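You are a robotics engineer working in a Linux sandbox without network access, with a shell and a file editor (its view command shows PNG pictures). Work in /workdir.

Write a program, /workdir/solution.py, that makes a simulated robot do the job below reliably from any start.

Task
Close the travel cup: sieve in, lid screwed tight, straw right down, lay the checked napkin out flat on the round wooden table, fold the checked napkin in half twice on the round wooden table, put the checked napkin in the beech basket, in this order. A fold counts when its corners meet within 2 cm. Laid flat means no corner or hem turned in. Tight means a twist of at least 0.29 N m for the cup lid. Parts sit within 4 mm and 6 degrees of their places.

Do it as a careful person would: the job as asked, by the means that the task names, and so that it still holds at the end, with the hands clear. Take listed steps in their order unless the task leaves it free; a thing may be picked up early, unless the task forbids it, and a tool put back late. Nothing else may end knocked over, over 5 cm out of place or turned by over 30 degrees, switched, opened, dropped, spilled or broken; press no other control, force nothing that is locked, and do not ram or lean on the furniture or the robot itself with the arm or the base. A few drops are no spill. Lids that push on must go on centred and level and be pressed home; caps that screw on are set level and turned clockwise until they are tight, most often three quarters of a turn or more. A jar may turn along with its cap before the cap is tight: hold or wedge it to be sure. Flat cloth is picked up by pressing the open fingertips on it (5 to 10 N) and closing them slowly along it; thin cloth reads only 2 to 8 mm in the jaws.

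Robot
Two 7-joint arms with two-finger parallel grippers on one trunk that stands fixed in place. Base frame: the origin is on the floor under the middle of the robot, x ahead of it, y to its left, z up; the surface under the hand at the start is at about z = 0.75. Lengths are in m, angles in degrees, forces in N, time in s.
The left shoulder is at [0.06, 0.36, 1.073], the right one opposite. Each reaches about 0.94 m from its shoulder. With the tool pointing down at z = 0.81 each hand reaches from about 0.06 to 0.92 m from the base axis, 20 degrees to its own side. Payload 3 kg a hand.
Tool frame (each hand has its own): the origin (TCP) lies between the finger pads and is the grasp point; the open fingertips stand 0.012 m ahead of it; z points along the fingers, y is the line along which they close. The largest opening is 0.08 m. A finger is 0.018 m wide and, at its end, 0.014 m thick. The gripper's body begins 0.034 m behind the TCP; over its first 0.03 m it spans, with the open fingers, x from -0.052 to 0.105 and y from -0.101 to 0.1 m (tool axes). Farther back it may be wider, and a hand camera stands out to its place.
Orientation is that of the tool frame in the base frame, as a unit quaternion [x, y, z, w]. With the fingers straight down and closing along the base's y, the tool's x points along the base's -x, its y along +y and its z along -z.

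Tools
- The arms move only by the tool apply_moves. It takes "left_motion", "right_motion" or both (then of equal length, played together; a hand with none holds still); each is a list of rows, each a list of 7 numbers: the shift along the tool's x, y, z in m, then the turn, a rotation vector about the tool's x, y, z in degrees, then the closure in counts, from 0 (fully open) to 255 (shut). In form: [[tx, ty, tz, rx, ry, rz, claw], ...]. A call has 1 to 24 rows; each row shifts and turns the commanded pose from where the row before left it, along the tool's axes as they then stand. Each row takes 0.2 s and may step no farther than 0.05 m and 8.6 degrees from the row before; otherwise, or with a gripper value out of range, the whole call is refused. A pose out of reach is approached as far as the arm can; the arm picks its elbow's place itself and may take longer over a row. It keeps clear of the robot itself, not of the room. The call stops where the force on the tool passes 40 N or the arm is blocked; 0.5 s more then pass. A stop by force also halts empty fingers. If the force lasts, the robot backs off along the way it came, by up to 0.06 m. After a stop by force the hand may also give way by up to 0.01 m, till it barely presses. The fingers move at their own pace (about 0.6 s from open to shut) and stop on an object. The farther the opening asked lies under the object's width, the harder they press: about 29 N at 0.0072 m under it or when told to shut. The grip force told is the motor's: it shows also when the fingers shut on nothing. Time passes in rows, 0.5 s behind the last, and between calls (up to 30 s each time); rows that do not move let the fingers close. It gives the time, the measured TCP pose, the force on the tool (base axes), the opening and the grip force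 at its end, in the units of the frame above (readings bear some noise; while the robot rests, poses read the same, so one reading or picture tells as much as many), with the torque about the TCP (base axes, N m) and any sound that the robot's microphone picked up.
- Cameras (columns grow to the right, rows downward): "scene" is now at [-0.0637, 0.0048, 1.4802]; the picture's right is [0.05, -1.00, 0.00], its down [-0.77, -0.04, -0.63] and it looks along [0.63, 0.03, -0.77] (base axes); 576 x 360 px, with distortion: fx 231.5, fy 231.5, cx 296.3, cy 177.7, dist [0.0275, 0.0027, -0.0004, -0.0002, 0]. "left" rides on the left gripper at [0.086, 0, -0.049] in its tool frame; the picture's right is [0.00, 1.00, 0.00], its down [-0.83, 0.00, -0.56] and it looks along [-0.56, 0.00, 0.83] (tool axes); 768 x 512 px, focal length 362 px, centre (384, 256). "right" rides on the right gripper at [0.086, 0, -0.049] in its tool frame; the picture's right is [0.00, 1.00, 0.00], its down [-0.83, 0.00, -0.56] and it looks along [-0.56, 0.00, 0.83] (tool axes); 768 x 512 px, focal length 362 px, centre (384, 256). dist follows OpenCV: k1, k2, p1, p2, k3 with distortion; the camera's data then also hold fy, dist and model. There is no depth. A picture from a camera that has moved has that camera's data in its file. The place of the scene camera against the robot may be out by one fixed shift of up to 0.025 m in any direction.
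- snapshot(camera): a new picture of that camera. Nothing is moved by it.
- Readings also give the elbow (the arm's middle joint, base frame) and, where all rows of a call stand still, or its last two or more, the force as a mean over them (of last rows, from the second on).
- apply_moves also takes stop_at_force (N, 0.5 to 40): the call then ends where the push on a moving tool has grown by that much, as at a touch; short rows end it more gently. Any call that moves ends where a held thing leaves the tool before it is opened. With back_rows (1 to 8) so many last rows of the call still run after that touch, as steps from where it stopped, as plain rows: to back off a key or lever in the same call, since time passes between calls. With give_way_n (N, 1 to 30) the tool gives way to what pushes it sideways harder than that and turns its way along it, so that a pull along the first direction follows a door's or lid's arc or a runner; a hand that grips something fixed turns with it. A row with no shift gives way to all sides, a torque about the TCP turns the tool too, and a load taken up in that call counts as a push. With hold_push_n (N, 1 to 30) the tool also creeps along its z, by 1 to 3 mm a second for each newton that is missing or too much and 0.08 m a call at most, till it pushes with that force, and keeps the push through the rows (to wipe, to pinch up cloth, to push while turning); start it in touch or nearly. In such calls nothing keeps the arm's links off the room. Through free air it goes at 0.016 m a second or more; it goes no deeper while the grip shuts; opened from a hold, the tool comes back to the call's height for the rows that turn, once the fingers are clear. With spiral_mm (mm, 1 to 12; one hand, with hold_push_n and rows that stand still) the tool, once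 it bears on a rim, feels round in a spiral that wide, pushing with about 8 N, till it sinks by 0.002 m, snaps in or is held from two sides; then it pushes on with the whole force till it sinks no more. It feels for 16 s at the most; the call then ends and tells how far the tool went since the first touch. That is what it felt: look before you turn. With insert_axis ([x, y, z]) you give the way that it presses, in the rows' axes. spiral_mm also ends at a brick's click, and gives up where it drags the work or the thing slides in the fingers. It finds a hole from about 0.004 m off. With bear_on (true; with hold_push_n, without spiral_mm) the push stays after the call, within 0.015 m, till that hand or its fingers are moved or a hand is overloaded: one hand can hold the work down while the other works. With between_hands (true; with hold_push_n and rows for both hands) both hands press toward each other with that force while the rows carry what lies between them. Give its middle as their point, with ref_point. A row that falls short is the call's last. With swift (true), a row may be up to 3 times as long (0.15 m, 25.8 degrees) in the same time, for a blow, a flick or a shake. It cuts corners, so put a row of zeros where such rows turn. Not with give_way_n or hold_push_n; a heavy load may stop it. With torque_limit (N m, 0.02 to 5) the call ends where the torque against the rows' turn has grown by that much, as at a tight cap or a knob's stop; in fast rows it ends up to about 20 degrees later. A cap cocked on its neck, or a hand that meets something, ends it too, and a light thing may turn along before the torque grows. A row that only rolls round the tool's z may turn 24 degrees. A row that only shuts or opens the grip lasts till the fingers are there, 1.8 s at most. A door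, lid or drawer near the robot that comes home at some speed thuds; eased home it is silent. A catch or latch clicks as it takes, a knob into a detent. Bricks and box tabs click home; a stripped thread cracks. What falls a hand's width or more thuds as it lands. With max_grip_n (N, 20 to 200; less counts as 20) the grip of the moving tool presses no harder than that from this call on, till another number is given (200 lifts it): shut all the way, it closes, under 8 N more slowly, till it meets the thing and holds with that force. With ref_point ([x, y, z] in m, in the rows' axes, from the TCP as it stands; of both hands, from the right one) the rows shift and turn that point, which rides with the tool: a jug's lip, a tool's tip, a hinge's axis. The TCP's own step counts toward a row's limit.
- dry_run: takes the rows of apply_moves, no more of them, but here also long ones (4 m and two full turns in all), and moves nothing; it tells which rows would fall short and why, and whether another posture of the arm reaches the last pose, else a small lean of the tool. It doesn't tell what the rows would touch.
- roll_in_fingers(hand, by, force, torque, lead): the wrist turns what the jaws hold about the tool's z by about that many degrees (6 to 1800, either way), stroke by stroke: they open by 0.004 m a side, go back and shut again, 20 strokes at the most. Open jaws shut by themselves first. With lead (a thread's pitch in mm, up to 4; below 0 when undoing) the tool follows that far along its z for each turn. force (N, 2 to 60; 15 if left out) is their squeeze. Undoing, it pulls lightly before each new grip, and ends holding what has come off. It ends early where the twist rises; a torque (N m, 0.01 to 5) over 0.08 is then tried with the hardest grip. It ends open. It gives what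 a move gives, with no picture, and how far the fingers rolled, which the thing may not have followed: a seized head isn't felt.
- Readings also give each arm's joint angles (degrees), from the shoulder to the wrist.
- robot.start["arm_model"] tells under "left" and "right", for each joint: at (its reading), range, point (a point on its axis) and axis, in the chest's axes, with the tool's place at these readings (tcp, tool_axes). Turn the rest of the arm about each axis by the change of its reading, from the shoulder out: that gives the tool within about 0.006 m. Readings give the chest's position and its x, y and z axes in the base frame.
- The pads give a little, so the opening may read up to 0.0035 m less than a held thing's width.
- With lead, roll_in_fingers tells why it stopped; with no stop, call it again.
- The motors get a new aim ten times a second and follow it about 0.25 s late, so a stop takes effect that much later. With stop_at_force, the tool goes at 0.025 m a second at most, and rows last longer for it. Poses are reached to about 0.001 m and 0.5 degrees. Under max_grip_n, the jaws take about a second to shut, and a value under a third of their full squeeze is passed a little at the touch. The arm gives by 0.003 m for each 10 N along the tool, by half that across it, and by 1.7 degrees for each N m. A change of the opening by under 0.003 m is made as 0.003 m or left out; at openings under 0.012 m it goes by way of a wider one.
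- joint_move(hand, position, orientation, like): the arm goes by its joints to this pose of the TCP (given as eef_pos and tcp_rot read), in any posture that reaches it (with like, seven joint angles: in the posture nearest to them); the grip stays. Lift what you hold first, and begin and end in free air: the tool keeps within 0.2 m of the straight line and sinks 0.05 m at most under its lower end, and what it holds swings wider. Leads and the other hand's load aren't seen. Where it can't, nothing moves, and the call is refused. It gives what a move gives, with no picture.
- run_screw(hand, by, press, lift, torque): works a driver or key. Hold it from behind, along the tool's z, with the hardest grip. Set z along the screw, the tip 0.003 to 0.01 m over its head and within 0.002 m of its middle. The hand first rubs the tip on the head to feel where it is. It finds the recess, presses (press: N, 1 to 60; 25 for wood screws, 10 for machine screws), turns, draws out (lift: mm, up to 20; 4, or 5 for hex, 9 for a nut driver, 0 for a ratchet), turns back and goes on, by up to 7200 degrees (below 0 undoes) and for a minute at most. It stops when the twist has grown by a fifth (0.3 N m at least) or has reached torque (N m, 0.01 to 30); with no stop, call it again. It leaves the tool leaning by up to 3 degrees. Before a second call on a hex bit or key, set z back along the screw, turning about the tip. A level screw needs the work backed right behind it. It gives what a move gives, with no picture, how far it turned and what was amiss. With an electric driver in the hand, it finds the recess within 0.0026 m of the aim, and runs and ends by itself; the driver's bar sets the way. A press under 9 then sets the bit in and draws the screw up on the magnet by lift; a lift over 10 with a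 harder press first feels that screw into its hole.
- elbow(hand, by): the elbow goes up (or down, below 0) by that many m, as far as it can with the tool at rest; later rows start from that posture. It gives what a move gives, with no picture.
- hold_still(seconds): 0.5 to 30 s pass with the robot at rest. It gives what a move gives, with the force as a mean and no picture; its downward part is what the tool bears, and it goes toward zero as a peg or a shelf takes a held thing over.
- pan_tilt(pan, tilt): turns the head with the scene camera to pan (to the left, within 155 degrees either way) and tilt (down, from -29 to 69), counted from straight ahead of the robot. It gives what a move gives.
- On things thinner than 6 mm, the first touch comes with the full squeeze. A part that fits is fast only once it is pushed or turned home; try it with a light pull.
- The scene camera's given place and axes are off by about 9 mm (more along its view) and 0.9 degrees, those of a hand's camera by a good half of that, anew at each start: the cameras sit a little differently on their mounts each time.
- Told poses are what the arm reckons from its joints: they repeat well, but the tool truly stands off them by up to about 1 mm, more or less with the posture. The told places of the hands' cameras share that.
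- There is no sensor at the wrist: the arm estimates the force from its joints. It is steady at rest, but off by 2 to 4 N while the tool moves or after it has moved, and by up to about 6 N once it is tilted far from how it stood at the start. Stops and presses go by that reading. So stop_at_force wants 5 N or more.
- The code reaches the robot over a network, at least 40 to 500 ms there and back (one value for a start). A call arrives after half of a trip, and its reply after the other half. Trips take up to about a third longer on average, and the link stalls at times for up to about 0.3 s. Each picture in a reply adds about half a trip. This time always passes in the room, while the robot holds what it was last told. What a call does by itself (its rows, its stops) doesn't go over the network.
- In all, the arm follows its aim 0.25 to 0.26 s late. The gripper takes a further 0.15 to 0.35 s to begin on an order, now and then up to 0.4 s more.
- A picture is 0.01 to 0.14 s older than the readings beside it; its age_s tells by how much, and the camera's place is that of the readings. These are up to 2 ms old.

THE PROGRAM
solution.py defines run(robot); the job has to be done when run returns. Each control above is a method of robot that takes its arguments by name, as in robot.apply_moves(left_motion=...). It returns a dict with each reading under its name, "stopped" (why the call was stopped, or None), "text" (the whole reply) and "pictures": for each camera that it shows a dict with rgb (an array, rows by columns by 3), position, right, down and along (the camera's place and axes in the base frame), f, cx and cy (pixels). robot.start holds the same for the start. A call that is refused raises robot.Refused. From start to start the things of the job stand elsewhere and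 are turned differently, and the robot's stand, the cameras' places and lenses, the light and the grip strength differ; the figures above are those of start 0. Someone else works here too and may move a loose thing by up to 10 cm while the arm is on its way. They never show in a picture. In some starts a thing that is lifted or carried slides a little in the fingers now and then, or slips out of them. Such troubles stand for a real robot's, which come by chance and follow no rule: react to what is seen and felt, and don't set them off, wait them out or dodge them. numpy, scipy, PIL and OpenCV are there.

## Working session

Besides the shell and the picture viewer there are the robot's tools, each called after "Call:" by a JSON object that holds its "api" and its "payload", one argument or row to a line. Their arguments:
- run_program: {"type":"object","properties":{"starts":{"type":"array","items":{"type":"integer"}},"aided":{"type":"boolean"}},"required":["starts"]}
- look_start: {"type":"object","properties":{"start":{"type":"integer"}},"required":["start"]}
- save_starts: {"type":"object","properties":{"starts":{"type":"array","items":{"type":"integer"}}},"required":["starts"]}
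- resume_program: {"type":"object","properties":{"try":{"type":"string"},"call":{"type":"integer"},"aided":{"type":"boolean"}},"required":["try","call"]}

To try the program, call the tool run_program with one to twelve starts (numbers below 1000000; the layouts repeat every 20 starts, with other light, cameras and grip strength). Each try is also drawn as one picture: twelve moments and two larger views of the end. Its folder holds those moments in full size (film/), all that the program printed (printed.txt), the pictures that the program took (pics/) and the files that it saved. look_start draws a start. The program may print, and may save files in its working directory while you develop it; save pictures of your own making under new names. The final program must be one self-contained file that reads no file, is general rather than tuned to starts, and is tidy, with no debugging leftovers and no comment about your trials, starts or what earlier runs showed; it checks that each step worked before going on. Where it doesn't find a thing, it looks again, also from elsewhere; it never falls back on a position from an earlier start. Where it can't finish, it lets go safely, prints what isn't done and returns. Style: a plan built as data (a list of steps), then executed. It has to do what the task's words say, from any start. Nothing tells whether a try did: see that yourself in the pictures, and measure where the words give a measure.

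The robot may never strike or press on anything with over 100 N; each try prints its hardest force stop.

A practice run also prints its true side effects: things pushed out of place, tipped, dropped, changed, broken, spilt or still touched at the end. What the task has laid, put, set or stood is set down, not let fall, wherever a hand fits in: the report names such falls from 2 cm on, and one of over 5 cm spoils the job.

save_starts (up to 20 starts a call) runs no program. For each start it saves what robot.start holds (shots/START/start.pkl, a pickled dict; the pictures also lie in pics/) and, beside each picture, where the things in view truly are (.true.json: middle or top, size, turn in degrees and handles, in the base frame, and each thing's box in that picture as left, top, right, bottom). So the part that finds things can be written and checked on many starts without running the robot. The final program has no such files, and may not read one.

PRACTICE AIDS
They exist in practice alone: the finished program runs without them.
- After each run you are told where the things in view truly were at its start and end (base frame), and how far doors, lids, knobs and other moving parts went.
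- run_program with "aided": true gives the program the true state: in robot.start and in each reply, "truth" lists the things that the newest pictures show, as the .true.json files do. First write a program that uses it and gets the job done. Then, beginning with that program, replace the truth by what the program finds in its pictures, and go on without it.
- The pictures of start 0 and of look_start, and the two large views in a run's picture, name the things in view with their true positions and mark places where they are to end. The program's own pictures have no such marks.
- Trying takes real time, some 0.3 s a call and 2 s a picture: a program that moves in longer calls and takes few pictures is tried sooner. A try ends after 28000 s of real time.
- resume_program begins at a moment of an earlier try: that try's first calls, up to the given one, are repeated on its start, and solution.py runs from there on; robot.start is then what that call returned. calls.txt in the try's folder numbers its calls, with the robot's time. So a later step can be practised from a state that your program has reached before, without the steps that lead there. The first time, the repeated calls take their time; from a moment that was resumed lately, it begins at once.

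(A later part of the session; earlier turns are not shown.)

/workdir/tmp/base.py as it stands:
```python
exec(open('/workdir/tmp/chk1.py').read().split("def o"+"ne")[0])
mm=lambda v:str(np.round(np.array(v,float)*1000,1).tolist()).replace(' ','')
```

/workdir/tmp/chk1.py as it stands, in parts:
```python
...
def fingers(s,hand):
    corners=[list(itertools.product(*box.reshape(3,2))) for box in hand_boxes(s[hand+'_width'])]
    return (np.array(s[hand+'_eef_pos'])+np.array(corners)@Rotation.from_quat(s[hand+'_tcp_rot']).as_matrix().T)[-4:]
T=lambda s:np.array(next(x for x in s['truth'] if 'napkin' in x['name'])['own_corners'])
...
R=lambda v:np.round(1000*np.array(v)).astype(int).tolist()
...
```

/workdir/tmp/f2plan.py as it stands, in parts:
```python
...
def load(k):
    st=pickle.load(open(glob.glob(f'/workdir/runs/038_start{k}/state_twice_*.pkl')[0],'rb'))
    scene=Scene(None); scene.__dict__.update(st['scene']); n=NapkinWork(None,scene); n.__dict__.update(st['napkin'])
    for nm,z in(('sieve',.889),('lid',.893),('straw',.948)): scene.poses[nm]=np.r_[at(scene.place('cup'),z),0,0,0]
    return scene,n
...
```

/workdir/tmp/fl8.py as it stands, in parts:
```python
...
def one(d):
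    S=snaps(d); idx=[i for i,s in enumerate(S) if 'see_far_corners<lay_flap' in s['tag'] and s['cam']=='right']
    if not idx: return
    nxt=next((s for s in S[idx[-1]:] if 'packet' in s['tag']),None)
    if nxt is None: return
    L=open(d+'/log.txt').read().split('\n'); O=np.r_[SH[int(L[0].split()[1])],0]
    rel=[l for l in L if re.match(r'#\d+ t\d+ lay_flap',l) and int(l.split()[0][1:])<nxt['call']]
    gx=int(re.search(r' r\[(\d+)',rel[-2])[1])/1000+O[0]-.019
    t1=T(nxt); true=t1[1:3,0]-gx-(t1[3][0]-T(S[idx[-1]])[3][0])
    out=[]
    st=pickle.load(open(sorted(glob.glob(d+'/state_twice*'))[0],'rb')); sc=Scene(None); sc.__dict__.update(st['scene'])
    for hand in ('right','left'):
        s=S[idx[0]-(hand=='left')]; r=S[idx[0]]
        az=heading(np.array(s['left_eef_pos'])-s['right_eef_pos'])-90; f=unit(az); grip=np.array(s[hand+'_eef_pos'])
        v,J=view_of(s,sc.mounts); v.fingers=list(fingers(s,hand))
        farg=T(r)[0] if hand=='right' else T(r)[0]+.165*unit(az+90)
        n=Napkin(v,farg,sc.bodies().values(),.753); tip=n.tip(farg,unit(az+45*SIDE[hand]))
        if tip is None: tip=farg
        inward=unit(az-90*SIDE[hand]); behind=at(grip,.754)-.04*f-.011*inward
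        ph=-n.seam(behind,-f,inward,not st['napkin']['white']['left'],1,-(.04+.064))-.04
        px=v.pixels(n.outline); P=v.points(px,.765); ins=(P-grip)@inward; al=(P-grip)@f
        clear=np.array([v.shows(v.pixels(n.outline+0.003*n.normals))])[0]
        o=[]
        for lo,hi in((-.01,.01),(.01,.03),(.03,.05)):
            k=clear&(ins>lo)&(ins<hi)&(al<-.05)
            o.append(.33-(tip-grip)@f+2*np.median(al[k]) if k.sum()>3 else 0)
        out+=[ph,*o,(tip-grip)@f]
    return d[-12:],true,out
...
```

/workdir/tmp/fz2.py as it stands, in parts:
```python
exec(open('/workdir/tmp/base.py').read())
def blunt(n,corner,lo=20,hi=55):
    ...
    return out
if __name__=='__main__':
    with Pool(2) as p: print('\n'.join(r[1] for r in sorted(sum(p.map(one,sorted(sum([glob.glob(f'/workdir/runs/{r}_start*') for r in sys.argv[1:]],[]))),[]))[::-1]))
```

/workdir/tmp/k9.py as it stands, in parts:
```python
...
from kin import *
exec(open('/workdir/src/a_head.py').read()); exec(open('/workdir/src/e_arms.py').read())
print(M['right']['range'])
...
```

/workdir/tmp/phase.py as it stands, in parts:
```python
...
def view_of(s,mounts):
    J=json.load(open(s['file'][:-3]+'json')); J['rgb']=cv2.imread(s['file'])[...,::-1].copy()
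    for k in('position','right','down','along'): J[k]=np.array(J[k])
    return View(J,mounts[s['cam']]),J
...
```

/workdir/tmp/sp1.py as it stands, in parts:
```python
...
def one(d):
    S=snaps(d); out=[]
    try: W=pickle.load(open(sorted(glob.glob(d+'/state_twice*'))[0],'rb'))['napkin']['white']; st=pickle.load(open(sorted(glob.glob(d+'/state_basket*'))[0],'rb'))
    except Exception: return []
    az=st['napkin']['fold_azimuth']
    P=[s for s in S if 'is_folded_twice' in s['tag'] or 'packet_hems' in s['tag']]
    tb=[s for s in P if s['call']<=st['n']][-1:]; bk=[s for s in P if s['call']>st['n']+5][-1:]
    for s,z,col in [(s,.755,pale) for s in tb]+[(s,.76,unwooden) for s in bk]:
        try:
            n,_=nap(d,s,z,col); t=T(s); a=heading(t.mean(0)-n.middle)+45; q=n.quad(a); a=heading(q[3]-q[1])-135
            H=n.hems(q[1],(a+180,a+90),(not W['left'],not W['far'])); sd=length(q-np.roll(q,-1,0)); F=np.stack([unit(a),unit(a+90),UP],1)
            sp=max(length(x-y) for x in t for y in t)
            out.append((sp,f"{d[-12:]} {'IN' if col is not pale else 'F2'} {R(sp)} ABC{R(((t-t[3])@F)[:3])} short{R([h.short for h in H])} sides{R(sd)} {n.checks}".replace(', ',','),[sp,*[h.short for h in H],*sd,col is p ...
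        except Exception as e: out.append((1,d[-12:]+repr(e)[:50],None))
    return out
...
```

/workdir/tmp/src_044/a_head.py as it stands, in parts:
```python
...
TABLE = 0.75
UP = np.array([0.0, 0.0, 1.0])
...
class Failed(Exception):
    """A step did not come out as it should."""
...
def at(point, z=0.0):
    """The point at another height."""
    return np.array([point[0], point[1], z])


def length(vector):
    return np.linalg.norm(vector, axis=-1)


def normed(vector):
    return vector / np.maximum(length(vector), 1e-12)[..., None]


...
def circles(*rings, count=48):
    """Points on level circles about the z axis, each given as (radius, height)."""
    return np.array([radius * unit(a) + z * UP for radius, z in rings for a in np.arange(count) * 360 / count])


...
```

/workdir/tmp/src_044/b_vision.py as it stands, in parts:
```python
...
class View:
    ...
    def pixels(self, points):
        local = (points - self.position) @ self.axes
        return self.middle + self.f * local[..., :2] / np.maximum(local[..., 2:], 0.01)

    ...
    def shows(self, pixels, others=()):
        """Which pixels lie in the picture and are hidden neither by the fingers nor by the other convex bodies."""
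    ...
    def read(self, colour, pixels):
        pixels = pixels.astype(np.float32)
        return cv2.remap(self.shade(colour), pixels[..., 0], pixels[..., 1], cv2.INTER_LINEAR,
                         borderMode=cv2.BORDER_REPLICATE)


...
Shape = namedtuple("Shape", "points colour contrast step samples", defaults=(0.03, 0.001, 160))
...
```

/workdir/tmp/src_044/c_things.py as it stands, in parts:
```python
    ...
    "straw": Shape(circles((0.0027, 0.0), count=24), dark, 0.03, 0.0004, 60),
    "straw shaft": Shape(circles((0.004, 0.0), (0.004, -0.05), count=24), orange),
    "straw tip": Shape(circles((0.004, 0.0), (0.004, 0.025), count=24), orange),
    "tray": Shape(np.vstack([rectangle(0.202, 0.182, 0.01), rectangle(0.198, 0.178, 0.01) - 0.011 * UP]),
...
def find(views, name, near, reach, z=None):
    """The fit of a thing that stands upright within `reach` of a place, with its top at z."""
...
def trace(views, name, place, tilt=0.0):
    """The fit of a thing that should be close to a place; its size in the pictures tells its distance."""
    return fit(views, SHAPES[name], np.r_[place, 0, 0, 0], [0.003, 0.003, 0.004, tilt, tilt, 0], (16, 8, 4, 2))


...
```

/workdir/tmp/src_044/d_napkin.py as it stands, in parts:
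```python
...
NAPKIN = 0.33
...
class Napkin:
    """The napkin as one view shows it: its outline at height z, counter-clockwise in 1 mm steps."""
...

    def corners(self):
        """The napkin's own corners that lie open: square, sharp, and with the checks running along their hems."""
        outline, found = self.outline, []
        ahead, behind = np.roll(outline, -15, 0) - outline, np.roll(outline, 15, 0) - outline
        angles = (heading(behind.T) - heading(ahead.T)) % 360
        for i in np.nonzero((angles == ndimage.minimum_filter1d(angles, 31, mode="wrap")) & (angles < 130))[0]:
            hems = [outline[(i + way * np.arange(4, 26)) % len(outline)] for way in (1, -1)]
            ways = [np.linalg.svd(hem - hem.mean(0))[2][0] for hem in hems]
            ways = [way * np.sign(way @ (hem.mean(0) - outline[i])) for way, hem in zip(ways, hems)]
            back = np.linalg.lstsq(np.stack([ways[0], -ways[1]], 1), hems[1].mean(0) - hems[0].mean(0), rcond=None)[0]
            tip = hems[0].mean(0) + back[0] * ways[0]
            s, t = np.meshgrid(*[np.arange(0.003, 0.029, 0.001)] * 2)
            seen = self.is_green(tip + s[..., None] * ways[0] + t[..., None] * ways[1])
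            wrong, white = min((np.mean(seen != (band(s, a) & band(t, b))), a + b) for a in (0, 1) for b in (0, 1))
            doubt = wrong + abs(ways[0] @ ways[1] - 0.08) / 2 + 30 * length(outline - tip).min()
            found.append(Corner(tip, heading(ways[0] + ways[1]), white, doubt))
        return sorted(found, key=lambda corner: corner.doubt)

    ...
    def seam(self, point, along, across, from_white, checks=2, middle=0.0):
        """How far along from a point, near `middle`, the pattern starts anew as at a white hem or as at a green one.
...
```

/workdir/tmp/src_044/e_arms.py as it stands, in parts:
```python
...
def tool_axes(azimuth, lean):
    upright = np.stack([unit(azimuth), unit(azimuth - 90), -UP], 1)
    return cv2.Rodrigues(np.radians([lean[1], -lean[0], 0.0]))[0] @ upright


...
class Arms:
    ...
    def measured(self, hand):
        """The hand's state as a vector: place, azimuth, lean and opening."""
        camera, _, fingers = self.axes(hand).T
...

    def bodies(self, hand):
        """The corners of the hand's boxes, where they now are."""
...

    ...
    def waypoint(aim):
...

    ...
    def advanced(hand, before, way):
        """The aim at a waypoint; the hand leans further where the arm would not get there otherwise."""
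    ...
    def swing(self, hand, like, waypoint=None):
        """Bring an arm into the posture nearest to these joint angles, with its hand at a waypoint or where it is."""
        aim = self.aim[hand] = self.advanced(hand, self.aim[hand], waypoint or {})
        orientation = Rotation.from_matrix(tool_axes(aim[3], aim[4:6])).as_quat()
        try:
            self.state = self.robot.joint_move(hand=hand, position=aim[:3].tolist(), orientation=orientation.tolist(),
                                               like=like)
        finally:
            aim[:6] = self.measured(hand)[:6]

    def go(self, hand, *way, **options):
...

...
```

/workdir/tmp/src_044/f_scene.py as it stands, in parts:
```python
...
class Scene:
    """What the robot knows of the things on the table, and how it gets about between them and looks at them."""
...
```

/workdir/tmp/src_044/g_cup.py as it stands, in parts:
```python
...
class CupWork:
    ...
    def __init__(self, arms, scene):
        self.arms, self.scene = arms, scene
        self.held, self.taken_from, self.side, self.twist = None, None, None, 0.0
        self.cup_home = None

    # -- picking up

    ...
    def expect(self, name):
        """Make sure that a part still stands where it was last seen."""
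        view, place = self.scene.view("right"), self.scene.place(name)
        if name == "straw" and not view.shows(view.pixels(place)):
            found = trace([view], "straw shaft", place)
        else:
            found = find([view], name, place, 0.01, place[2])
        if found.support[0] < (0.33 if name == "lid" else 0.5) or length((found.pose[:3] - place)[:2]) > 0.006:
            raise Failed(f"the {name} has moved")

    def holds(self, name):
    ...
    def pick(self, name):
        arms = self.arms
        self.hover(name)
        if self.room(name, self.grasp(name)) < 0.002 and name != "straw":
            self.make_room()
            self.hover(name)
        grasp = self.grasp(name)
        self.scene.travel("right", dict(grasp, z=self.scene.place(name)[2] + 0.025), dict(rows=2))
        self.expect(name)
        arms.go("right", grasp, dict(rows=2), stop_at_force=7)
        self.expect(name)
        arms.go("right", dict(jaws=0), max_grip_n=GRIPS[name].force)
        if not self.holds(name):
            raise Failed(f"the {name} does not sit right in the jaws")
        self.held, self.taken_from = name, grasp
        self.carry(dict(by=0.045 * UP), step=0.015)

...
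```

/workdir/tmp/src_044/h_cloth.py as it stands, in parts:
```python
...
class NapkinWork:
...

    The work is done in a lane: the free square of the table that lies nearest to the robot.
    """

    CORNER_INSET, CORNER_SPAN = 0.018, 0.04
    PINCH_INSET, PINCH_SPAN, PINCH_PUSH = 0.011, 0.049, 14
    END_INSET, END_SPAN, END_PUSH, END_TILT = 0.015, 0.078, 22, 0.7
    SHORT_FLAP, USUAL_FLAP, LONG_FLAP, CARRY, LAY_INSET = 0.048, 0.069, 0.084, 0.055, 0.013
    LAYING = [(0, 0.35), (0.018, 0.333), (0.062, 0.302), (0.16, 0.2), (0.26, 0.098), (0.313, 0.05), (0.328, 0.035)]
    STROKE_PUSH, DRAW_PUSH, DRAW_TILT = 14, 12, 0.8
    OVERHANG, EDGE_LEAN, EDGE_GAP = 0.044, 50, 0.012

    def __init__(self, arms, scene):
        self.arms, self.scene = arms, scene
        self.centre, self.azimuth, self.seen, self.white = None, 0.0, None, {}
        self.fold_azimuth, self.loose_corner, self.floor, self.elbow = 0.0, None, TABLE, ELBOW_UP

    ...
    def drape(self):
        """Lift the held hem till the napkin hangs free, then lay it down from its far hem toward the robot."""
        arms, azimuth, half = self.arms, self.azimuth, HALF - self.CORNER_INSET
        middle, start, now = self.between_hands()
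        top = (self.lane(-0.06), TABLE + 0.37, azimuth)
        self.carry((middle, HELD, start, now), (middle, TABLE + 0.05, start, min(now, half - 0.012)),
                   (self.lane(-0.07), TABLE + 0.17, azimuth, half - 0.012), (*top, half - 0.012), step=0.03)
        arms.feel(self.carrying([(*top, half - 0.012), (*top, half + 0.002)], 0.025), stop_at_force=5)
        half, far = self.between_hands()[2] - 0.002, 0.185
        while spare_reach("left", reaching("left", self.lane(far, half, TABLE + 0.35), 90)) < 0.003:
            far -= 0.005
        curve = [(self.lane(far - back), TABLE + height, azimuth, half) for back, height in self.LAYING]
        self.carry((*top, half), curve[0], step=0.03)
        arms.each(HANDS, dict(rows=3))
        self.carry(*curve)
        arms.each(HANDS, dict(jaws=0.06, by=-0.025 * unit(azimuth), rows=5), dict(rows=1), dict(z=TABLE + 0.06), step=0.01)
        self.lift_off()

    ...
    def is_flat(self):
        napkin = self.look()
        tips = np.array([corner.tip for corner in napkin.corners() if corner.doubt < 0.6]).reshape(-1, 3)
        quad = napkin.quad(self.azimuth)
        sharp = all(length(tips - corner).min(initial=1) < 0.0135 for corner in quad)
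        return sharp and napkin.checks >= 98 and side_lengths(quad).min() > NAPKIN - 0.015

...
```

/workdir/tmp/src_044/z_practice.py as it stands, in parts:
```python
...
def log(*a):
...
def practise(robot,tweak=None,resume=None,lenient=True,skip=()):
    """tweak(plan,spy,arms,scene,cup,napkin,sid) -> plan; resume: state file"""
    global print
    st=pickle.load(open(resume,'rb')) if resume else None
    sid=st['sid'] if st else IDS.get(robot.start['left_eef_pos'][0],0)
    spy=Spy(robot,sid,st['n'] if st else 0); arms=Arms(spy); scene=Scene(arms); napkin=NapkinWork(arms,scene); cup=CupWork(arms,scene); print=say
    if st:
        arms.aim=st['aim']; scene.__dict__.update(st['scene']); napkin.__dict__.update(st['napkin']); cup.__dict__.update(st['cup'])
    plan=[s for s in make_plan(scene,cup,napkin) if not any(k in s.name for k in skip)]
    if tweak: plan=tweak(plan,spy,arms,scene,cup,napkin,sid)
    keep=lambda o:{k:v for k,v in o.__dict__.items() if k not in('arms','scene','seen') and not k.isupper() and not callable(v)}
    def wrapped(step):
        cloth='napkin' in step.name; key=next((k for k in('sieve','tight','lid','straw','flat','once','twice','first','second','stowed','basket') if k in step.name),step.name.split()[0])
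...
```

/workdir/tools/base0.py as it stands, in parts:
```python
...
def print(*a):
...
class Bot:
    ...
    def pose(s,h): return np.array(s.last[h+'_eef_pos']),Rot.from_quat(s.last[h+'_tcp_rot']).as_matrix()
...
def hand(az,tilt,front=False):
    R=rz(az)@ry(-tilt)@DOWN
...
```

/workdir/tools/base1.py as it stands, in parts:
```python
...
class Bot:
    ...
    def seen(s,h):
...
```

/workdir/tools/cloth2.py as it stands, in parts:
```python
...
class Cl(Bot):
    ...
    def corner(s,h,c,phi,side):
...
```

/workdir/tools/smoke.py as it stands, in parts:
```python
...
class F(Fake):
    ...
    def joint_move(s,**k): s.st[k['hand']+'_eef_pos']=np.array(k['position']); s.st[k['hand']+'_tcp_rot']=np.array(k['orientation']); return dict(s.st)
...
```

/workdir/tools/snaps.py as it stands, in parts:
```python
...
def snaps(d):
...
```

```bash
cd /workdir; python3 - <<'E'
import re
def sub(f,a,b):
    s=open(f).read(); assert s.count(a)==1,(f,a,s.count(a)); open(f,'w').write(s.replace(a,b))
sub('src/e_arms.py','''        """Bring an arm into the posture nearest to these joint angles, with its hand at a waypoint or where it is."""
        aim = self.aim[hand] = self.advanced(hand, self.aim[hand], waypoint or {})
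        orientation = Rotation.from_matrix(tool_axes(aim[3], aim[4:6])).as_quat()
        try:
            self.state = self.robot.joint_move(hand=hand, position=aim[:3].tolist(), orientation=orientation.tolist(),
                                               like=like)
        finally:
            aim[:6] = self.measured(hand)[:6]
''','''        """Bring an arm into the posture nearest to these joint angles, with its hand at or just over a waypoint."""
        goal = self.advanced(hand, self.aim[hand], waypoint or {})
        orientation = Rotation.from_matrix(tool_axes(goal[3], goal[4:6])).as_quat().tolist()
        for rise in (0, 0.02, 0.04, 0.06):
            with suppress(self.robot.Refused):
                position = (goal[:3] + rise * UP).tolist()
                self.state = self.robot.joint_move(hand=hand, position=position, orientation=orientation, like=like)
                self.aim[hand][:6] = self.measured(hand)[:6]
                return
        raise Failed(f"the {hand} arm finds no way into its posture")
''')
sub('src/g_cup.py','''        """Make sure that a part still stands where it was last seen."""
        view, place = self.scene.view("right"), self.scene.place(name)
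        if name == "straw" and not view.shows(view.pixels(place)):
            found = trace([view], "straw shaft", place)
        else:
            found = find([view], name, place, 0.01, place[2])
        if found.support[0] < (0.33 if name == "lid" else 0.5) or length((found.pose[:3] - place)[:2]) > 0.006:
            raise Failed(f"the {name} has moved")
''','''        """Make sure that a part still stands where it was seen, unless a doubt about that place has proved wrong."""
        place = self.scene.place(name)
        found = find([self.scene.view("right")], name, place, 0.01, place[2])
        if found.support[0] < (0.33 if name == "lid" else 0.5) or length((found.pose[:3] - place)[:2]) > 0.006:
            doubted, self.doubted = self.doubted, place
            if length(doubted - place) > 0.004:
                raise Failed(f"the {name} has moved")
''')
sub('src/g_cup.py','''        self.cup_home = None

''','''        self.cup_home, self.doubted = None, np.zeros(3)

''')
sub('src/g_cup.py','''stop_at_force=7)
        self.expect(name)
        arms.go("right", dict(jaws=0), max''','''stop_at_force=7)
        if name != "straw":  # its top is now out of the camera's sight
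            self.expect(name)
        arms.go("right", dict(jaws=0), max''')
sub('src/c_things.py','''    "straw shaft": Shape(circles((0.004, 0.0), (0.004, -0.05), count=24), orange),
''','')
sub('src/d_napkin.py','''    def corners(self):
''','''    def meeting(self, index, first, last):
        """Where the hems on both sides of a point of the outline would meet, and the ways they run from there.

        They are judged between `first` and `last` mm from the point.
        """
        hems = [self.outline[(index + way * np.arange(first, last)) % len(self.outline)] for way in (1, -1)]
        ways = [np.linalg.svd(hem - hem.mean(0))[2][0] for hem in hems]
        ways = [way * np.sign(way @ (hem.mean(0) - self.outline[index])) for way, hem in zip(ways, hems)]
        back = np.linalg.lstsq(np.stack([ways[0], -ways[1]], 1), hems[1].mean(0) - hems[0].mean(0), rcond=None)[0]
        return hems[0].mean(0) + back[0] * ways[0], ways

    def bluntness(self, corner):
        """How much of a corner's tip is missing from the outline."""
        index = length(self.outline - corner).argmin()
        tips = [self.meeting(index, *stretch)[0] for stretch in ((20, 55), (25, 80))]
        return max(((tip - self.outline) @ normed(tip - self.middle)).min() for tip in tips)

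    def corners(self):
''')
sub('src/d_napkin.py','''            hems = [outline[(i + way * np.arange(4, 26)) % len(outline)] for way in (1, -1)]
            ways = [np.linalg.svd(hem - hem.mean(0))[2][0] for hem in hems]
            ways = [way * np.sign(way @ (hem.mean(0) - outline[i])) for way, hem in zip(ways, hems)]
            back = np.linalg.lstsq(np.stack([ways[0], -ways[1]], 1), hems[1].mean(0) - hems[0].mean(0), rcond=None)[0]
            tip = hems[0].mean(0) + back[0] * ways[0]
''','''            tip, ways = self.meeting(i, 4, 26)
''')
sub('src/h_cloth.py','''        tips = np.array([corner.tip for corner in napkin.corners() if corner.doubt < 0.6]).reshape(-1, 3)
        quad = napkin.quad(self.azimuth)
        sharp = all(length(tips - corner).min(initial=1) < 0.0135 for corner in quad)
''','''        quad = napkin.quad(self.azimuth)
        sharp = max(map(napkin.bluntness, quad)) < 0.0072
''')
sub('src/h_cloth.py','[(0, 0.35), (0.018, 0.333), (0.062, 0.302), (0.16, 0.2), (0.26, 0.098), (0.313, 0.05), (0.328, 0.035)]','[(0, 0.35), (0.15, 0.2), (0.262, 0.095), (0.318, 0.05), (0.336, 0.035)]')
sub('src/h_cloth.py','- 0.002, 0.185','- 0.002, 0.195')
E
grep -n "042_1 \|042_9 " /dev/null; python3 tmp/fz1.py 042 | grep "start1 \|start9 " | cut -c1-170; sed -n '/STEP fold the napkin twice/,/STEP put the napkin/p' runs/044_start207/log.txt | sed 's/ q\[[^]]*\]//g; s/ T[-0-9.]*//g' | cut -c1-210 | tail -42
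```

```text
/042_start1 #71 False open0.96 top0.766 gaps[7,18,4,6] checks98 sides[347,331,324,332] true[333,321,284,332]
/042_start1 #107 False open0.97 top0.768 gaps[8,15,3,11] checks98 sides[352,335,320,334] true[333,323,279,329]
/042_start1 #142 False open0.95 top0.767 gaps[6,11,3,8] checks97 sides[348,335,313,336] true[332,328,279,329]
/042_start1 #190 False open0.93 top0.766 gaps[8,12,6,7] checks92 sides[331,336,318,333] true[296,330,279,331]
/042_start1 #227 False open0.93 top0.767 gaps[10,12,7,8] checks93 sides[330,337,318,334] true[294,329,278,332]
/042_start1 #262 False open0.93 top0.767 gaps[10,11,8,7] checks93 sides[332,336,317,335] true[296,329,271,332]
/042_start1 #299 False open0.93 top0.767 gaps[10,13,5,8] checks93 sides[332,336,314,335] true[296,329,273,331]
/042_start1 #336 False open0.93 top0.767 gaps[10,12,6,6] checks91 sides[331,336,316,334] true[297,330,274,332]
/042_start1 #372 False open0.93 top0.767 gaps[11,12,6,8] checks92 sides[331,335,316,333] true[293,328,274,333]
/042_start1 #409 False open0.94 top0.767 gaps[9,12,6,7] checks91 sides[332,337,316,334] true[296,330,273,333]
/042_start9 #71 True open0.98 top0.759 gaps[0,5,3,10] checks100 sides[343,329,339,333] true[332,331,328,329]
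/042_start9 #305 False open0.93 top0.767 gaps[324,6,329,2] checks97 sides[335,326,335,332] true[279,268,299,283]
#235 t464 lay_flap<fold_twice<_run_code l[609,-178,825] F[-2,1,0] w0.0401 g0 r[600,-315,826] F[2,0,0] w0.0394 g0 
#236 t465 lift_off<lay_flap<fold_twice l[581,-149,964] F[2,0,0] w0.0401 g0 r[571,-343,966] F[3,0,0] w0.0394 g0 
#237 t468 travel<keep_left_clear<fold_twice l[450,144,1001] F[1,-2,2] w0.0799 g0 
#238 t470 travel<land<unroll r[536,-244,835] F[2,1,0] w0.0045 g0 
#239 t472 land<unroll<fold_twice r[536,-244,769] F[2,0,1] w0.0045 g0 
#240 t474 land<unroll<fold_twice r[537,-244,764] F[1,-1,14] w0.0032 g0 
#241 t479 unroll<fold_twice<_run_code r[599,-246,765] F[3,2,8] w0.0301 g0 
#242 t481 unroll<fold_twice<_run_code r[612,-246,765] F[-1,0,14] w0.0533 g0 
#243 t482 unroll<fold_twice<_run_code r[611,-246,824] F[3,0,1] w0.0536 g0 
#244 t484 travel<land<unroll r[540,-182,834] F[2,1,1] w0.0043 g0 
#245 t486 land<unroll<fold_twice r[541,-182,769] F[2,2,0] w0.0043 g0 
#246 t487 land<unroll<fold_twice r[541,-181,764] F[-1,-3,14] w0.0043 g0 
#247 t493 unroll<fold_twice<_run_code r[603,-183,765] F[3,1,10] w0.0297 g0 
#248 t495 unroll<fold_twice<_run_code r[617,-182,764] F[-2,0,15] w0.0563 g0 
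#249 t496 unroll<fold_twice<_run_code r[617,-184,824] F[2,0,0] w0.0567 g0 
#250 t498 travel<land<unroll r[531,-313,834] F[2,1,0] w0.0045 g0 
#251 t499 land<unroll<fold_twice r[532,-312,768] F[2,0,1] w0.0045 g0 
#252 t501 land<unroll<fold_twice r[532,-312,765] F[3,-2,14] w0.0045 g0 
#253 t506 unroll<fold_twice<_run_code r[595,-314,765] F[2,1,13] w0.0297 g0 
#254 t509 unroll<fold_twice<_run_code r[606,-314,765] F[0,0,13] w0.0506 g0 
#255 t510 unroll<fold_twice<_run_code r[604,-315,824] F[2,1,0] w0.0511 g0 
#256 t512 travel<set_elbow<look r[469,-460,1000] F[2,0,0] w0.0799 g0 
#257 t517 swing<set_elbow<look r[470,-460,1000] F[2,0,1] w0.0799 g0 
#258 t521 travel<look<packet r[673,-308,990] F[3,1,0] w0.0799 g0 
#259 PIC right look<packet<is_packet [[639,-327,751],[648,-330,753],[647,-327,754],[632,-318,751]] 0.26 0.768
#260 t523 travel<look<packet r[624,-244,1045] F[3,1,1] w0.0799 g0 
#261 PIC right look<packet<is_packet [[639,-327,751],[648,-330,753],[647,-327,754],[632,-318,751]] 0.26 0.768
SAY F2 20 [7,-9,0],[16,-12,2],[15,-9,3] 0.768 [632,-318]
STEP match the corners of the napkin's second fold 261
#262 t526 travel<look<packet r[684,-305,991] F[4,2,1] w0.0799 g0 
#263 PIC right look<packet<packet_hems [[639,-327,751],[648,-330,753],[647,-327,754],[632,-318,751]] 0.26 0.768
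#264 t528 travel<look<packet r[627,-243,1046] F[4,2,0] w0.0799 g0 
#265 PIC right look<packet<packet_hems [[639,-327,751],[648,-330,753],[647,-327,754],[632,-318,751]] 0.26 0.768
HEMS [5,4] 0.93
#266 t530 travel<look<packet r[685,-305,991] F[2,2,-1] w0.0799 g0 
#267 PIC right look<packet<packet_hems [[639,-327,751],[648,-330,753],[647,-327,754],[632,-318,751]] 0.26 0.768
#268 t532 travel<look<packet r[627,-243,1045] F[3,2,0] w0.0799 g0 
#269 PIC right look<packet<packet_hems [[639,-327,751],[648,-330,753],[647,-327,754],[632,-318,751]] 0.26 0.768
HEMS [5,5] 0.93
SAY F2 20 [7,-9,0],[16,-12,2],[15,-9,3] 0.768 [632,-318]
SIDES [171,172,172,173] 25
STEP put the napkin in the basket 269
```

```bash
cd /workdir; python3 - <<'E'
def sub(f,a,b):
    s=open(f).read(); assert s.count(a)==1,(f,a,s.count(a)); open(f,'w').write(s.replace(a,b))
sub('src/h_cloth.py','''        quad = napkin.quad(self.azimuth)
        sharp = max(map(napkin.bluntness, quad)) < 0.0072
''','''        tips = np.array([corner.tip for corner in napkin.corners() if corner.doubt < 0.6]).reshape(-1, 3)
        quad = napkin.quad(self.azimuth)
        sharp = all(length(tips - corner).min(initial=1) < 0.0135 and napkin.bluntness(corner) < 0.0072
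                    for corner in quad)
''')
E
cat > tmp/f2t.py <<'E'
exec(open('/workdir/tmp/base.py').read())
for d in sorted(sum([glob.glob(f'/workdir/runs/{r}_start*') for r in sys.argv[1:]],[])):
    S=snaps(d); ix=[i for i,s in enumerate(S) if s['tag'].startswith('see_far') and s['cam']=='right']
    if not ix: continue
    P=[s for s in S[ix[-1]:] if 'packet' in s['tag']]
    if not P: continue
    t=T(P[0]); L=open(d+'/log.txt').read()
    import re
    m=re.findall(r'lay_flap<fold_twice\S* l\[(.*?)\].* r\[(.*?)\]',L)
    seq=[]
    for i in ix:
        s=S[i]; tt=T(s); f=normed(at(np.cross(np.array(s['left_eef_pos'])-np.array(s['right_eef_pos']),UP)))
        if i==ix[0]: A0=tt[0]
        seq.append(f"A{R((tt[0]-A0)@f)}/d{R((tt[0]-np.array(s['right_eef_pos']))@f)}/B{R((tt[1]-np.array(s['right_eef_pos']))@f)}")
    l=np.cross(UP,f); c=lambda v:R([v@f,v@l])
    IN=re.findall(r'SAY IN (\d+)',L)
    print(d[-12:].split('/')[-1].replace('start',''),f"sp{R(max(length(a-b) for a in t for b in t))} in{IN[-1:]} D{c(t[3]-t[0])} B{c(t[1]-t[0])} C{c(t[2]-t[0])} Aend{R((t[0]-A0)@f)}".replace(', ',','),*seq,re.findall(r'PULL right (\S+)',L))
E
python3 tmp/f2t.py 041 042 044
```

```text
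041_100 sp19 in['16'] D[-9,3] B[-2,15] C[-4,-3] Aend-10 A0/d96/B-1 A-2/d68/B0 []
041_101 sp11 in['6'] D[-6,5] B[4,0] C[4,5] Aend0 A0/d96/B0 A-1/d67/B0 []
041_104 sp8 in['11'] D[-4,6] B[2,6] C[-2,8] Aend6 A0/d97/B1 A0/d67/B0 []
041_105 sp20 in['18'] D[-8,4] B[6,17] C[3,14] Aend16 A0/d99/B0 A14/d83/B0 A16/d76/B0 []
041_107 sp9 in['10'] D[-4,6] B[-3,3] C[-6,2] Aend8 A0/d99/B-1 A0/d65/B-1 A6/d56/B-1 []
041_109 sp40 in['227'] D[-6,8] B[34,11] C[27,17] Aend13 A0/d75/B-1 A3/d67/B-1 A11/d51/B-1 []
041_111 sp16 in['10'] D[-6,8] B[10,5] C[6,6] Aend-7 A0/d90/B-1 A0/d65/B-1 A-6/d60/B-1 []
041_112 sp14 in['14'] D[-3,5] B[6,5] C[4,13] Aend7 A0/d92/B0 A3/d71/B0 A3/d65/B0 []
041_115 sp33 in[] D[-2,7] B[29,16] C[24,13] Aend24 A0/d76/B-2 A1/d69/B-2 A12/d57/B-2 []
041_116 sp27 in['24'] D[-5,6] B[22,9] C[21,9] Aend23 A0/d95/B-1 A15/d83/B0 A23/d60/B-1 []
041_117 sp18 in['16'] D[-4,8] B[6,11] C[5,17] Aend-1 A0/d97/B0 A2/d71/B1 A1/d68/B2 []
042_0 sp9 in[] D[-5,6] B[-1,-2] C[-5,2] Aend5 A0/d100/B0 A2/d71/B0 ['[64,1]']
042_10 sp11 in[] D[-4,5] B[3,4] C[5,9] Aend2 A0/d98/B0 A2/d72/B0 A1/d69/B0 ['[64,3]', '[64,0]']
042_15 sp16 in[] D[-6,3] B[-2,-11] C[-9,-13] Aend9 A0/d97/B-1 A-5/d64/B0 A1/d55/B-1 ['[64,14]', '[64,9]']
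042_2 sp13 in[] D[-4,4] B[-3,-8] C[-7,-8] Aend7 A0/d98/B-1 A-9/d59/B-1 A3/d55/B-1 ['[64,15]', '[64,10]']
042_3 sp26 in['19'] D[-18,19] B[4,7] C[4,8] Aend6 A0/d93/B-2 A2/d63/B-2 ['[64,1]']
042_4 sp12 in['12'] D[-3,7] B[7,0] C[6,3] Aend0 A0/d95/B-1 A-2/d66/B-1 A-6/d62/B0 ['[64,0]', '[64,0]']
042_5 sp11 in[] D[-7,4] B[3,3] C[-3,2] Aend-4 A0/d98/B0 A-7/d64/B0 A-8/d48/B0 ['[64,15]', '[64,3]']
042_9 sp13 in['16'] D[-5,5] B[-1,-3] C[-3,0] Aend-9 A0/d100/B-1 A-6/d65/B0 A-5/d50/B-1 ['[64,14]', '[64,0]']
044_200 sp11 in['5'] D[-5,5] B[2,-4] C[-1,-4] Aend3 A0/d96/B0 A1/d69/B-1 A1/d64/B-1 []
044_203 sp12 in['63'] D[-3,7] B[7,0] C[5,2] Aend2 A0/d100/B0 A3/d70/B0 A1/d67/B1 []
044_204 sp7 in['8'] D[-4,5] B[-1,-1] C[-5,0] Aend4 A0/d95/B0 A-1/d69/B-1 []
044_205 sp12 in['13'] D[-5,4] B[1,11] C[-7,7] Aend29 A0/d101/B0 A17/d86/B0 A18/d81/B0 []
044_206 sp13 in['10'] D[0,6] B[3,-4] C[0,-4] Aend-7 A0/d100/B-1 A-8/d62/B-1 A-9/d50/B-1 []
044_207 sp20 in['10'] D[-8,9] B[9,-2] C[8,1] Aend-8 A0/d96/B0 A0/d67/B0 A-7/d61/B1 []
044_209 sp7 in['11'] D[-2,2] B[-3,-2] C[-6,-3] Aend7 A0/d97/B0 A2/d70/B-1 []
044_210 sp13 in['8'] D[-5,6] B[5,-1] C[6,4] Aend8 A0/d96/B0 A3/d69/B0 A2/d67/B1 []
044_211 sp29 in['22'] D[-17,24] B[8,10] C[9,14] Aend0 A0/d92/B-1 A0/d62/B-1 A-2/d60/B0 []
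044_212 sp20 in['18'] D[-5,2] B[15,5] C[13,7] Aend-5 A0/d92/B-2 A0/d69/B-1 A-6/d61/B-1 []
044_215 sp50 in['42'] D[-14,27] B[36,24] C[32,23] Aend-15 A0/d88/B0 A3/d58/B0 A-5/d45/B-1 []
```

```bash
cd /workdir; cat > tmp/f2u.py <<'E'
exec(open('/workdir/tmp/base.py').read())
import re
def one(d):
    S=snaps(d); ix=[i for i,s in enumerate(S) if s['tag'].startswith('see_far') and s['cam']=='right']
    if not ix: return ''
    P=[s for s in S[ix[-1]:] if 'packet' in s['tag']]
    if not P: return ''
    t=T(P[0]); out=d[-12:].split('/')[-1].replace('start','')
    st=pickle.load(open(sorted(glob.glob(d+'/state_twice*'))[0],'rb')); sc=Scene(None); sc.__dict__.update(st['scene']); W=st['napkin']['white']
    for hand,k,lo,up,off in(('right',0,0,1,0),('left',-1,None,None,0)):
        est=[]
        for i in ix[1:]:
            s=S[i+k]; tt=T(s); f=normed(at(np.cross(np.array(s['left_eef_pos'])-np.array(s['right_eef_pos']),UP))); inw=np.cross(UP,f)*(1 if hand=='right' else -1)
            v,J=view_of(s,sc.mounts); v.fingers=list(fingers(s,hand)); p=np.array(s[hand+'_eef_pos'])
            try: n=Napkin(v,tt[0],sc.bodies().values(),.753)
            except Failed: est.append(None); continue
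            behind=at(p,TABLE+.004)-.04*f-.011*inw
            est.append(R(-n.seam(behind,-f,inw,not W['left'],1,-.04-.064)-.04))
        out+=f" {hand[0]}{est}"
        if hand=='right': out+=f" d{R((tt[0]-p)@f)} true{R((t[1]-t[0])@f+(tt[0]-p)@f)}/{R((t[2]-t[0])@f+(tt[0]-p)@f)} abs{R((t[1]-p)@f)} w{s['right_width']} dA{R((t[0]-tt[0])@f)} BA{R((t[1]-t[0])@f)}"
    L=open(d+'/log.txt').read(); m=re.findall(r'take_end<fold_twice\S* l\[(.*?)\].* r\[(.*?)\]',L)
    s=S[ix[0]]; 
    if m:
        r=np.array(eval(m[-1][1]))/1000+np.r_[{0:(0,0)}.get(0),0]; O=np.array(s['right_eef_pos'])-np.array(eval(re.findall(r'carry_over<fold_twice\S* l\[.*?\].* r\[(.*?)\]',L)[0]))/1000 if len(re.findall('carry_over<fold_twice',L))<=4 else 0
        rr=[np.array(eval(x))/1000 for x in re.findall(r'carry_over<fold_twice\S* l\[.*?\].* r\[(.*?)\]',L.split('PIC left see_far')[0])]
        O=np.array(s['right_eef_pos'])-rr[-1]
        out+=f" rest{R(NAPKIN-(T(s)[0]-r-O)@f)}"
    return out.replace(', ',',')
if __name__=='__main__':
    with Pool(2) as p: print('\n'.join(filter(None,p.map(one,sorted(sum([glob.glob(f'/workdir/runs/{r}_start*') for r in sys.argv[1:]],[]))))))
E
python3 tmp/f2u.py 039 041 042 044
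```

```text
039_1 r[53,54] d65 true57/52 abs52 w0.0029 dA-5 BA-8 l[52,50] rest47
039_14 r[53,54] d55 true72/62 abs75 w0.0029 dA3 BA17 l[59,59] rest61
039_15 r[69] d69 true67/67 abs63 w0.004 dA-4 BA-2 l[78] rest71
039_2 r[52,52] d54 true49/47 abs51 w0.0028 dA2 BA-5 l[64,66] rest49
039_3 r[52,51] d54 true50/46 abs49 w0.0029 dA-2 BA-4 l[66,65] rest48
039_4 r[65,66] d68 true70/66 abs75 w0.0046 dA5 BA1 l[54,49] rest63
039_5 r[55,53] d62 true53/51 abs59 w0.0031 dA6 BA-8 l[67,67] rest49
039_6 r[66] d68 true68/67 abs61 w0.0046 dA-7 BA0 l[65] rest62
039_8 r[54,57] d74 true68/54 abs70 w0.003 dA2 BA-6 l[66,66] rest61
039_9 r[64,65] d74 true68/65 abs66 w0.0026 dA-2 BA-6 l[50,49] rest65
041_100 r[66] d68 true66/64 abs58 w0.0031 dA-8 BA-2 l[68] rest61
041_101 r[69] d67 true71/70 abs71 w0.003 dA1 BA4 l[67] rest62
041_104 r[67] d67 true68/64 abs74 w0.0034 dA6 BA2 l[65] rest62
041_105 r[75,76] d76 true83/79 abs82 w0.0025 dA0 BA6 l[68,69] rest47
041_107 r[54,52] d56 true54/51 abs56 w0.0029 dA2 BA-3 l[50,53] rest45
041_109 r[48,50] d51 true86/79 abs88 w0.0042 dA2 BA34 l[68,69] rest81
041_111 r[69,70] d60 true69/66 abs68 w0.0041 dA-1 BA10 l[65,67] rest66
041_112 r[66,69] d65 true71/70 abs75 w0.0038 dA4 BA6 l[54,50] rest64
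041_115 r[50,79] d57 true86/81 abs98 w0.0034 dA12 BA29 l[70,69] rest76
041_116 r[78,77] d60 true82/81 abs82 w0.0026 dA0 BA22 l[67,68] rest49
041_117 r[68,71] d68 true74/73 abs72 w0.0036 dA-2 BA6 l[50,49] rest62
042_0 r[66] d71 true71/66 abs74 w0.0037 dA3 BA-1 l[65] rest62
042_10 r[66,68] d69 true72/74 abs73 w0.0039 dA1 BA3 l[49,80] rest60
042_15 r[53,49] d55 true53/46 abs61 w0.0029 dA8 BA-2 l[69,67] rest49
042_2 r[48,49] d55 true51/47 abs55 w0.0028 dA4 BA-3 l[68,70] rest48
042_3 r[66] d63 true68/68 abs72 w0.003 dA4 BA4 l[66] rest64
042_4 r[67,68] d62 true69/68 abs75 w0.0032 dA6 BA7 l[66,67] rest64
042_5 r[52,49] d48 true52/46 abs55 w0.0024 dA3 BA3 l[68,68] rest48
042_9 r[51,80] d50 true49/47 abs45 w0.003 dA-4 BA-1 l[65,66] rest45
044_200 r[65,65] d64 true66/63 abs68 w0.0038 dA2 BA2 l[65,68] rest66
044_203 r[66,68] d67 true74/72 abs75 w0.0038 dA1 BA7 l[64,65] rest65
044_204 r[66] d69 true68/64 abs72 w0.0036 dA5 BA-1 l[65] rest64
044_205 r[76,78] d81 true82/73 abs93 w0.0034 dA11 BA1 l[68,68] rest47
044_206 r[53,49] d50 true53/50 abs55 w0.0034 dA2 BA3 l[65,68] rest47
044_207 r[68,68] d61 true70/69 abs69 w0.0032 dA-1 BA9 l[65,65] rest65
044_209 r[65] d70 true67/64 abs72 w0.0046 dA5 BA-3 l[68] rest63
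044_210 r[66,71] d67 true72/73 abs78 w0.0037 dA6 BA5 l[65,67] rest62
044_211 r[68,71] d60 true68/69 abs70 w0.0033 dA2 BA8 l[65,66] rest65
044_212 r[66,67] d61 true76/74 abs77 w0.0043 dA1 BA15 l[51,51] rest67
044_215 r[65,65] d45 true81/77 abs71 w0.0033 dA-10 BA36 l[70,69] rest70
```

```bash
cd /workdir; for k in 207 212; do sed -n '/take_end<fold_twice/,/lift_off<lay_flap/p' runs/044_start$k/log.txt | sed 's/ q\[[^]]*\]//g; s/ T[-0-9.]*//g; s/ g[0-9]*//g; s/<fold_twice[^ ]*//' | cut -c1-190 | tail -17 | grep -v "PIC left"; done
```

```text
#222 t448 take_end l[372,-187,779] F[3,-2,-1] w0.0031 r[381,-324,778] F[2,3,0] w0.0032 
#223 t452 carry_over l[543,-188,796] F[2,0,0] w0.0031 r[550,-325,797] F[1,1,1] w0.0032 
#225 PIC right see_far_corners<carry_over [[647,-328,751],[551,-340,788],[551,-332,784],[639,-318,751]] 0.26 0.819
#226 t454 carry_over l[583,-177,769] F[0,-1,2] w0.0031 r[580,-314,770] F[1,1,2] w0.0032 
#227 t456 carry_over l[583,-177,765] F[0,1,3] w0.0031 r[580,-314,766] F[2,0,2] w0.0032 
#229 PIC right see_far_corners<lay_flap [[647,-329,751],[580,-329,758],[580,-321,754],[639,-320,751]] 0.24 0.788
#230 t458 lay_flap l[589,-177,771] F[1,-3,2] w0.0031 r[580,-314,771] F[2,1,1] w0.0032 
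#231 t460 lay_flap l[589,-177,767] F[2,-1,3] w0.0031 r[580,-314,766] F[3,0,3] w0.0032 
#233 PIC right see_far_corners<lay_flap [[640,-332,751],[580,-329,758],[581,-321,754],[633,-322,751]] 0.24 0.79
#234 t462 lay_flap l[609,-179,766] F[-1,1,4] w0.0401 r[600,-315,767] F[0,0,5] w0.0396 
#235 t464 lay_flap l[609,-178,825] F[-2,1,0] w0.0401 r[600,-315,826] F[2,0,0] w0.0394 
#236 t465 lift_off<lay_flap l[581,-149,964] F[2,0,0] w0.0401 r[571,-343,966] F[3,0,0] w0.0394 
#245 t461 take_end l[373,-234,778] F[3,-2,0] w0.0032 r[393,-370,778] F[1,2,0] w0.0041 
#246 t466 carry_over l[555,-233,795] F[2,-1,1] w0.0032 r[564,-370,796] F[0,0,0] w0.0041 
#248 PIC right see_far_corners<carry_over [[656,-368,751],[563,-382,801],[563,-371,797],[651,-365,751]] 0.26 0.816
#249 t468 carry_over l[572,-222,769] F[2,-2,2] w0.0032 r[586,-360,770] F[0,3,1] w0.0043 
#250 t469 carry_over l[573,-223,765] F[2,-2,4] w0.0034 r[586,-360,768] F[1,4,3] w0.0043 
#252 PIC right see_far_corners<lay_flap [[656,-368,751],[586,-371,772],[585,-361,768],[651,-365,751]] 0.25 0.787
#253 t472 lay_flap l[582,-220,770] F[2,-3,4] w0.0032 r[588,-357,770] F[0,2,1] w0.0043 
#254 t473 lay_flap l[582,-220,766] F[2,-2,4] w0.0032 r[588,-357,768] F[1,4,4] w0.0043 
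#256 PIC right see_far_corners<lay_flap [[650,-372,751],[588,-369,772],[587,-358,768],[645,-369,751]] 0.25 0.788
#257 t476 lay_flap l[590,-220,771] F[2,-3,2] w0.0032 r[588,-358,770] F[2,2,2] w0.0043 
#258 t477 lay_flap l[591,-220,767] F[2,-3,2] w0.0032 r[588,-357,768] F[2,3,4] w0.0043 
#259 t479 lay_flap l[610,-218,766] F[1,2,1] w0.0394 r[607,-356,767] F[0,-1,5] w0.0394 
#260 t481 lay_flap l[611,-217,826] F[3,0,-2] w0.0394 r[607,-357,827] F[1,-2,-2] w0.0394 
#261 t483 lift_off<lay_flap l[582,-189,966] F[3,0,-1] w0.0394 r[578,-386,966] F[1,-1,-1] w0.0394 
```

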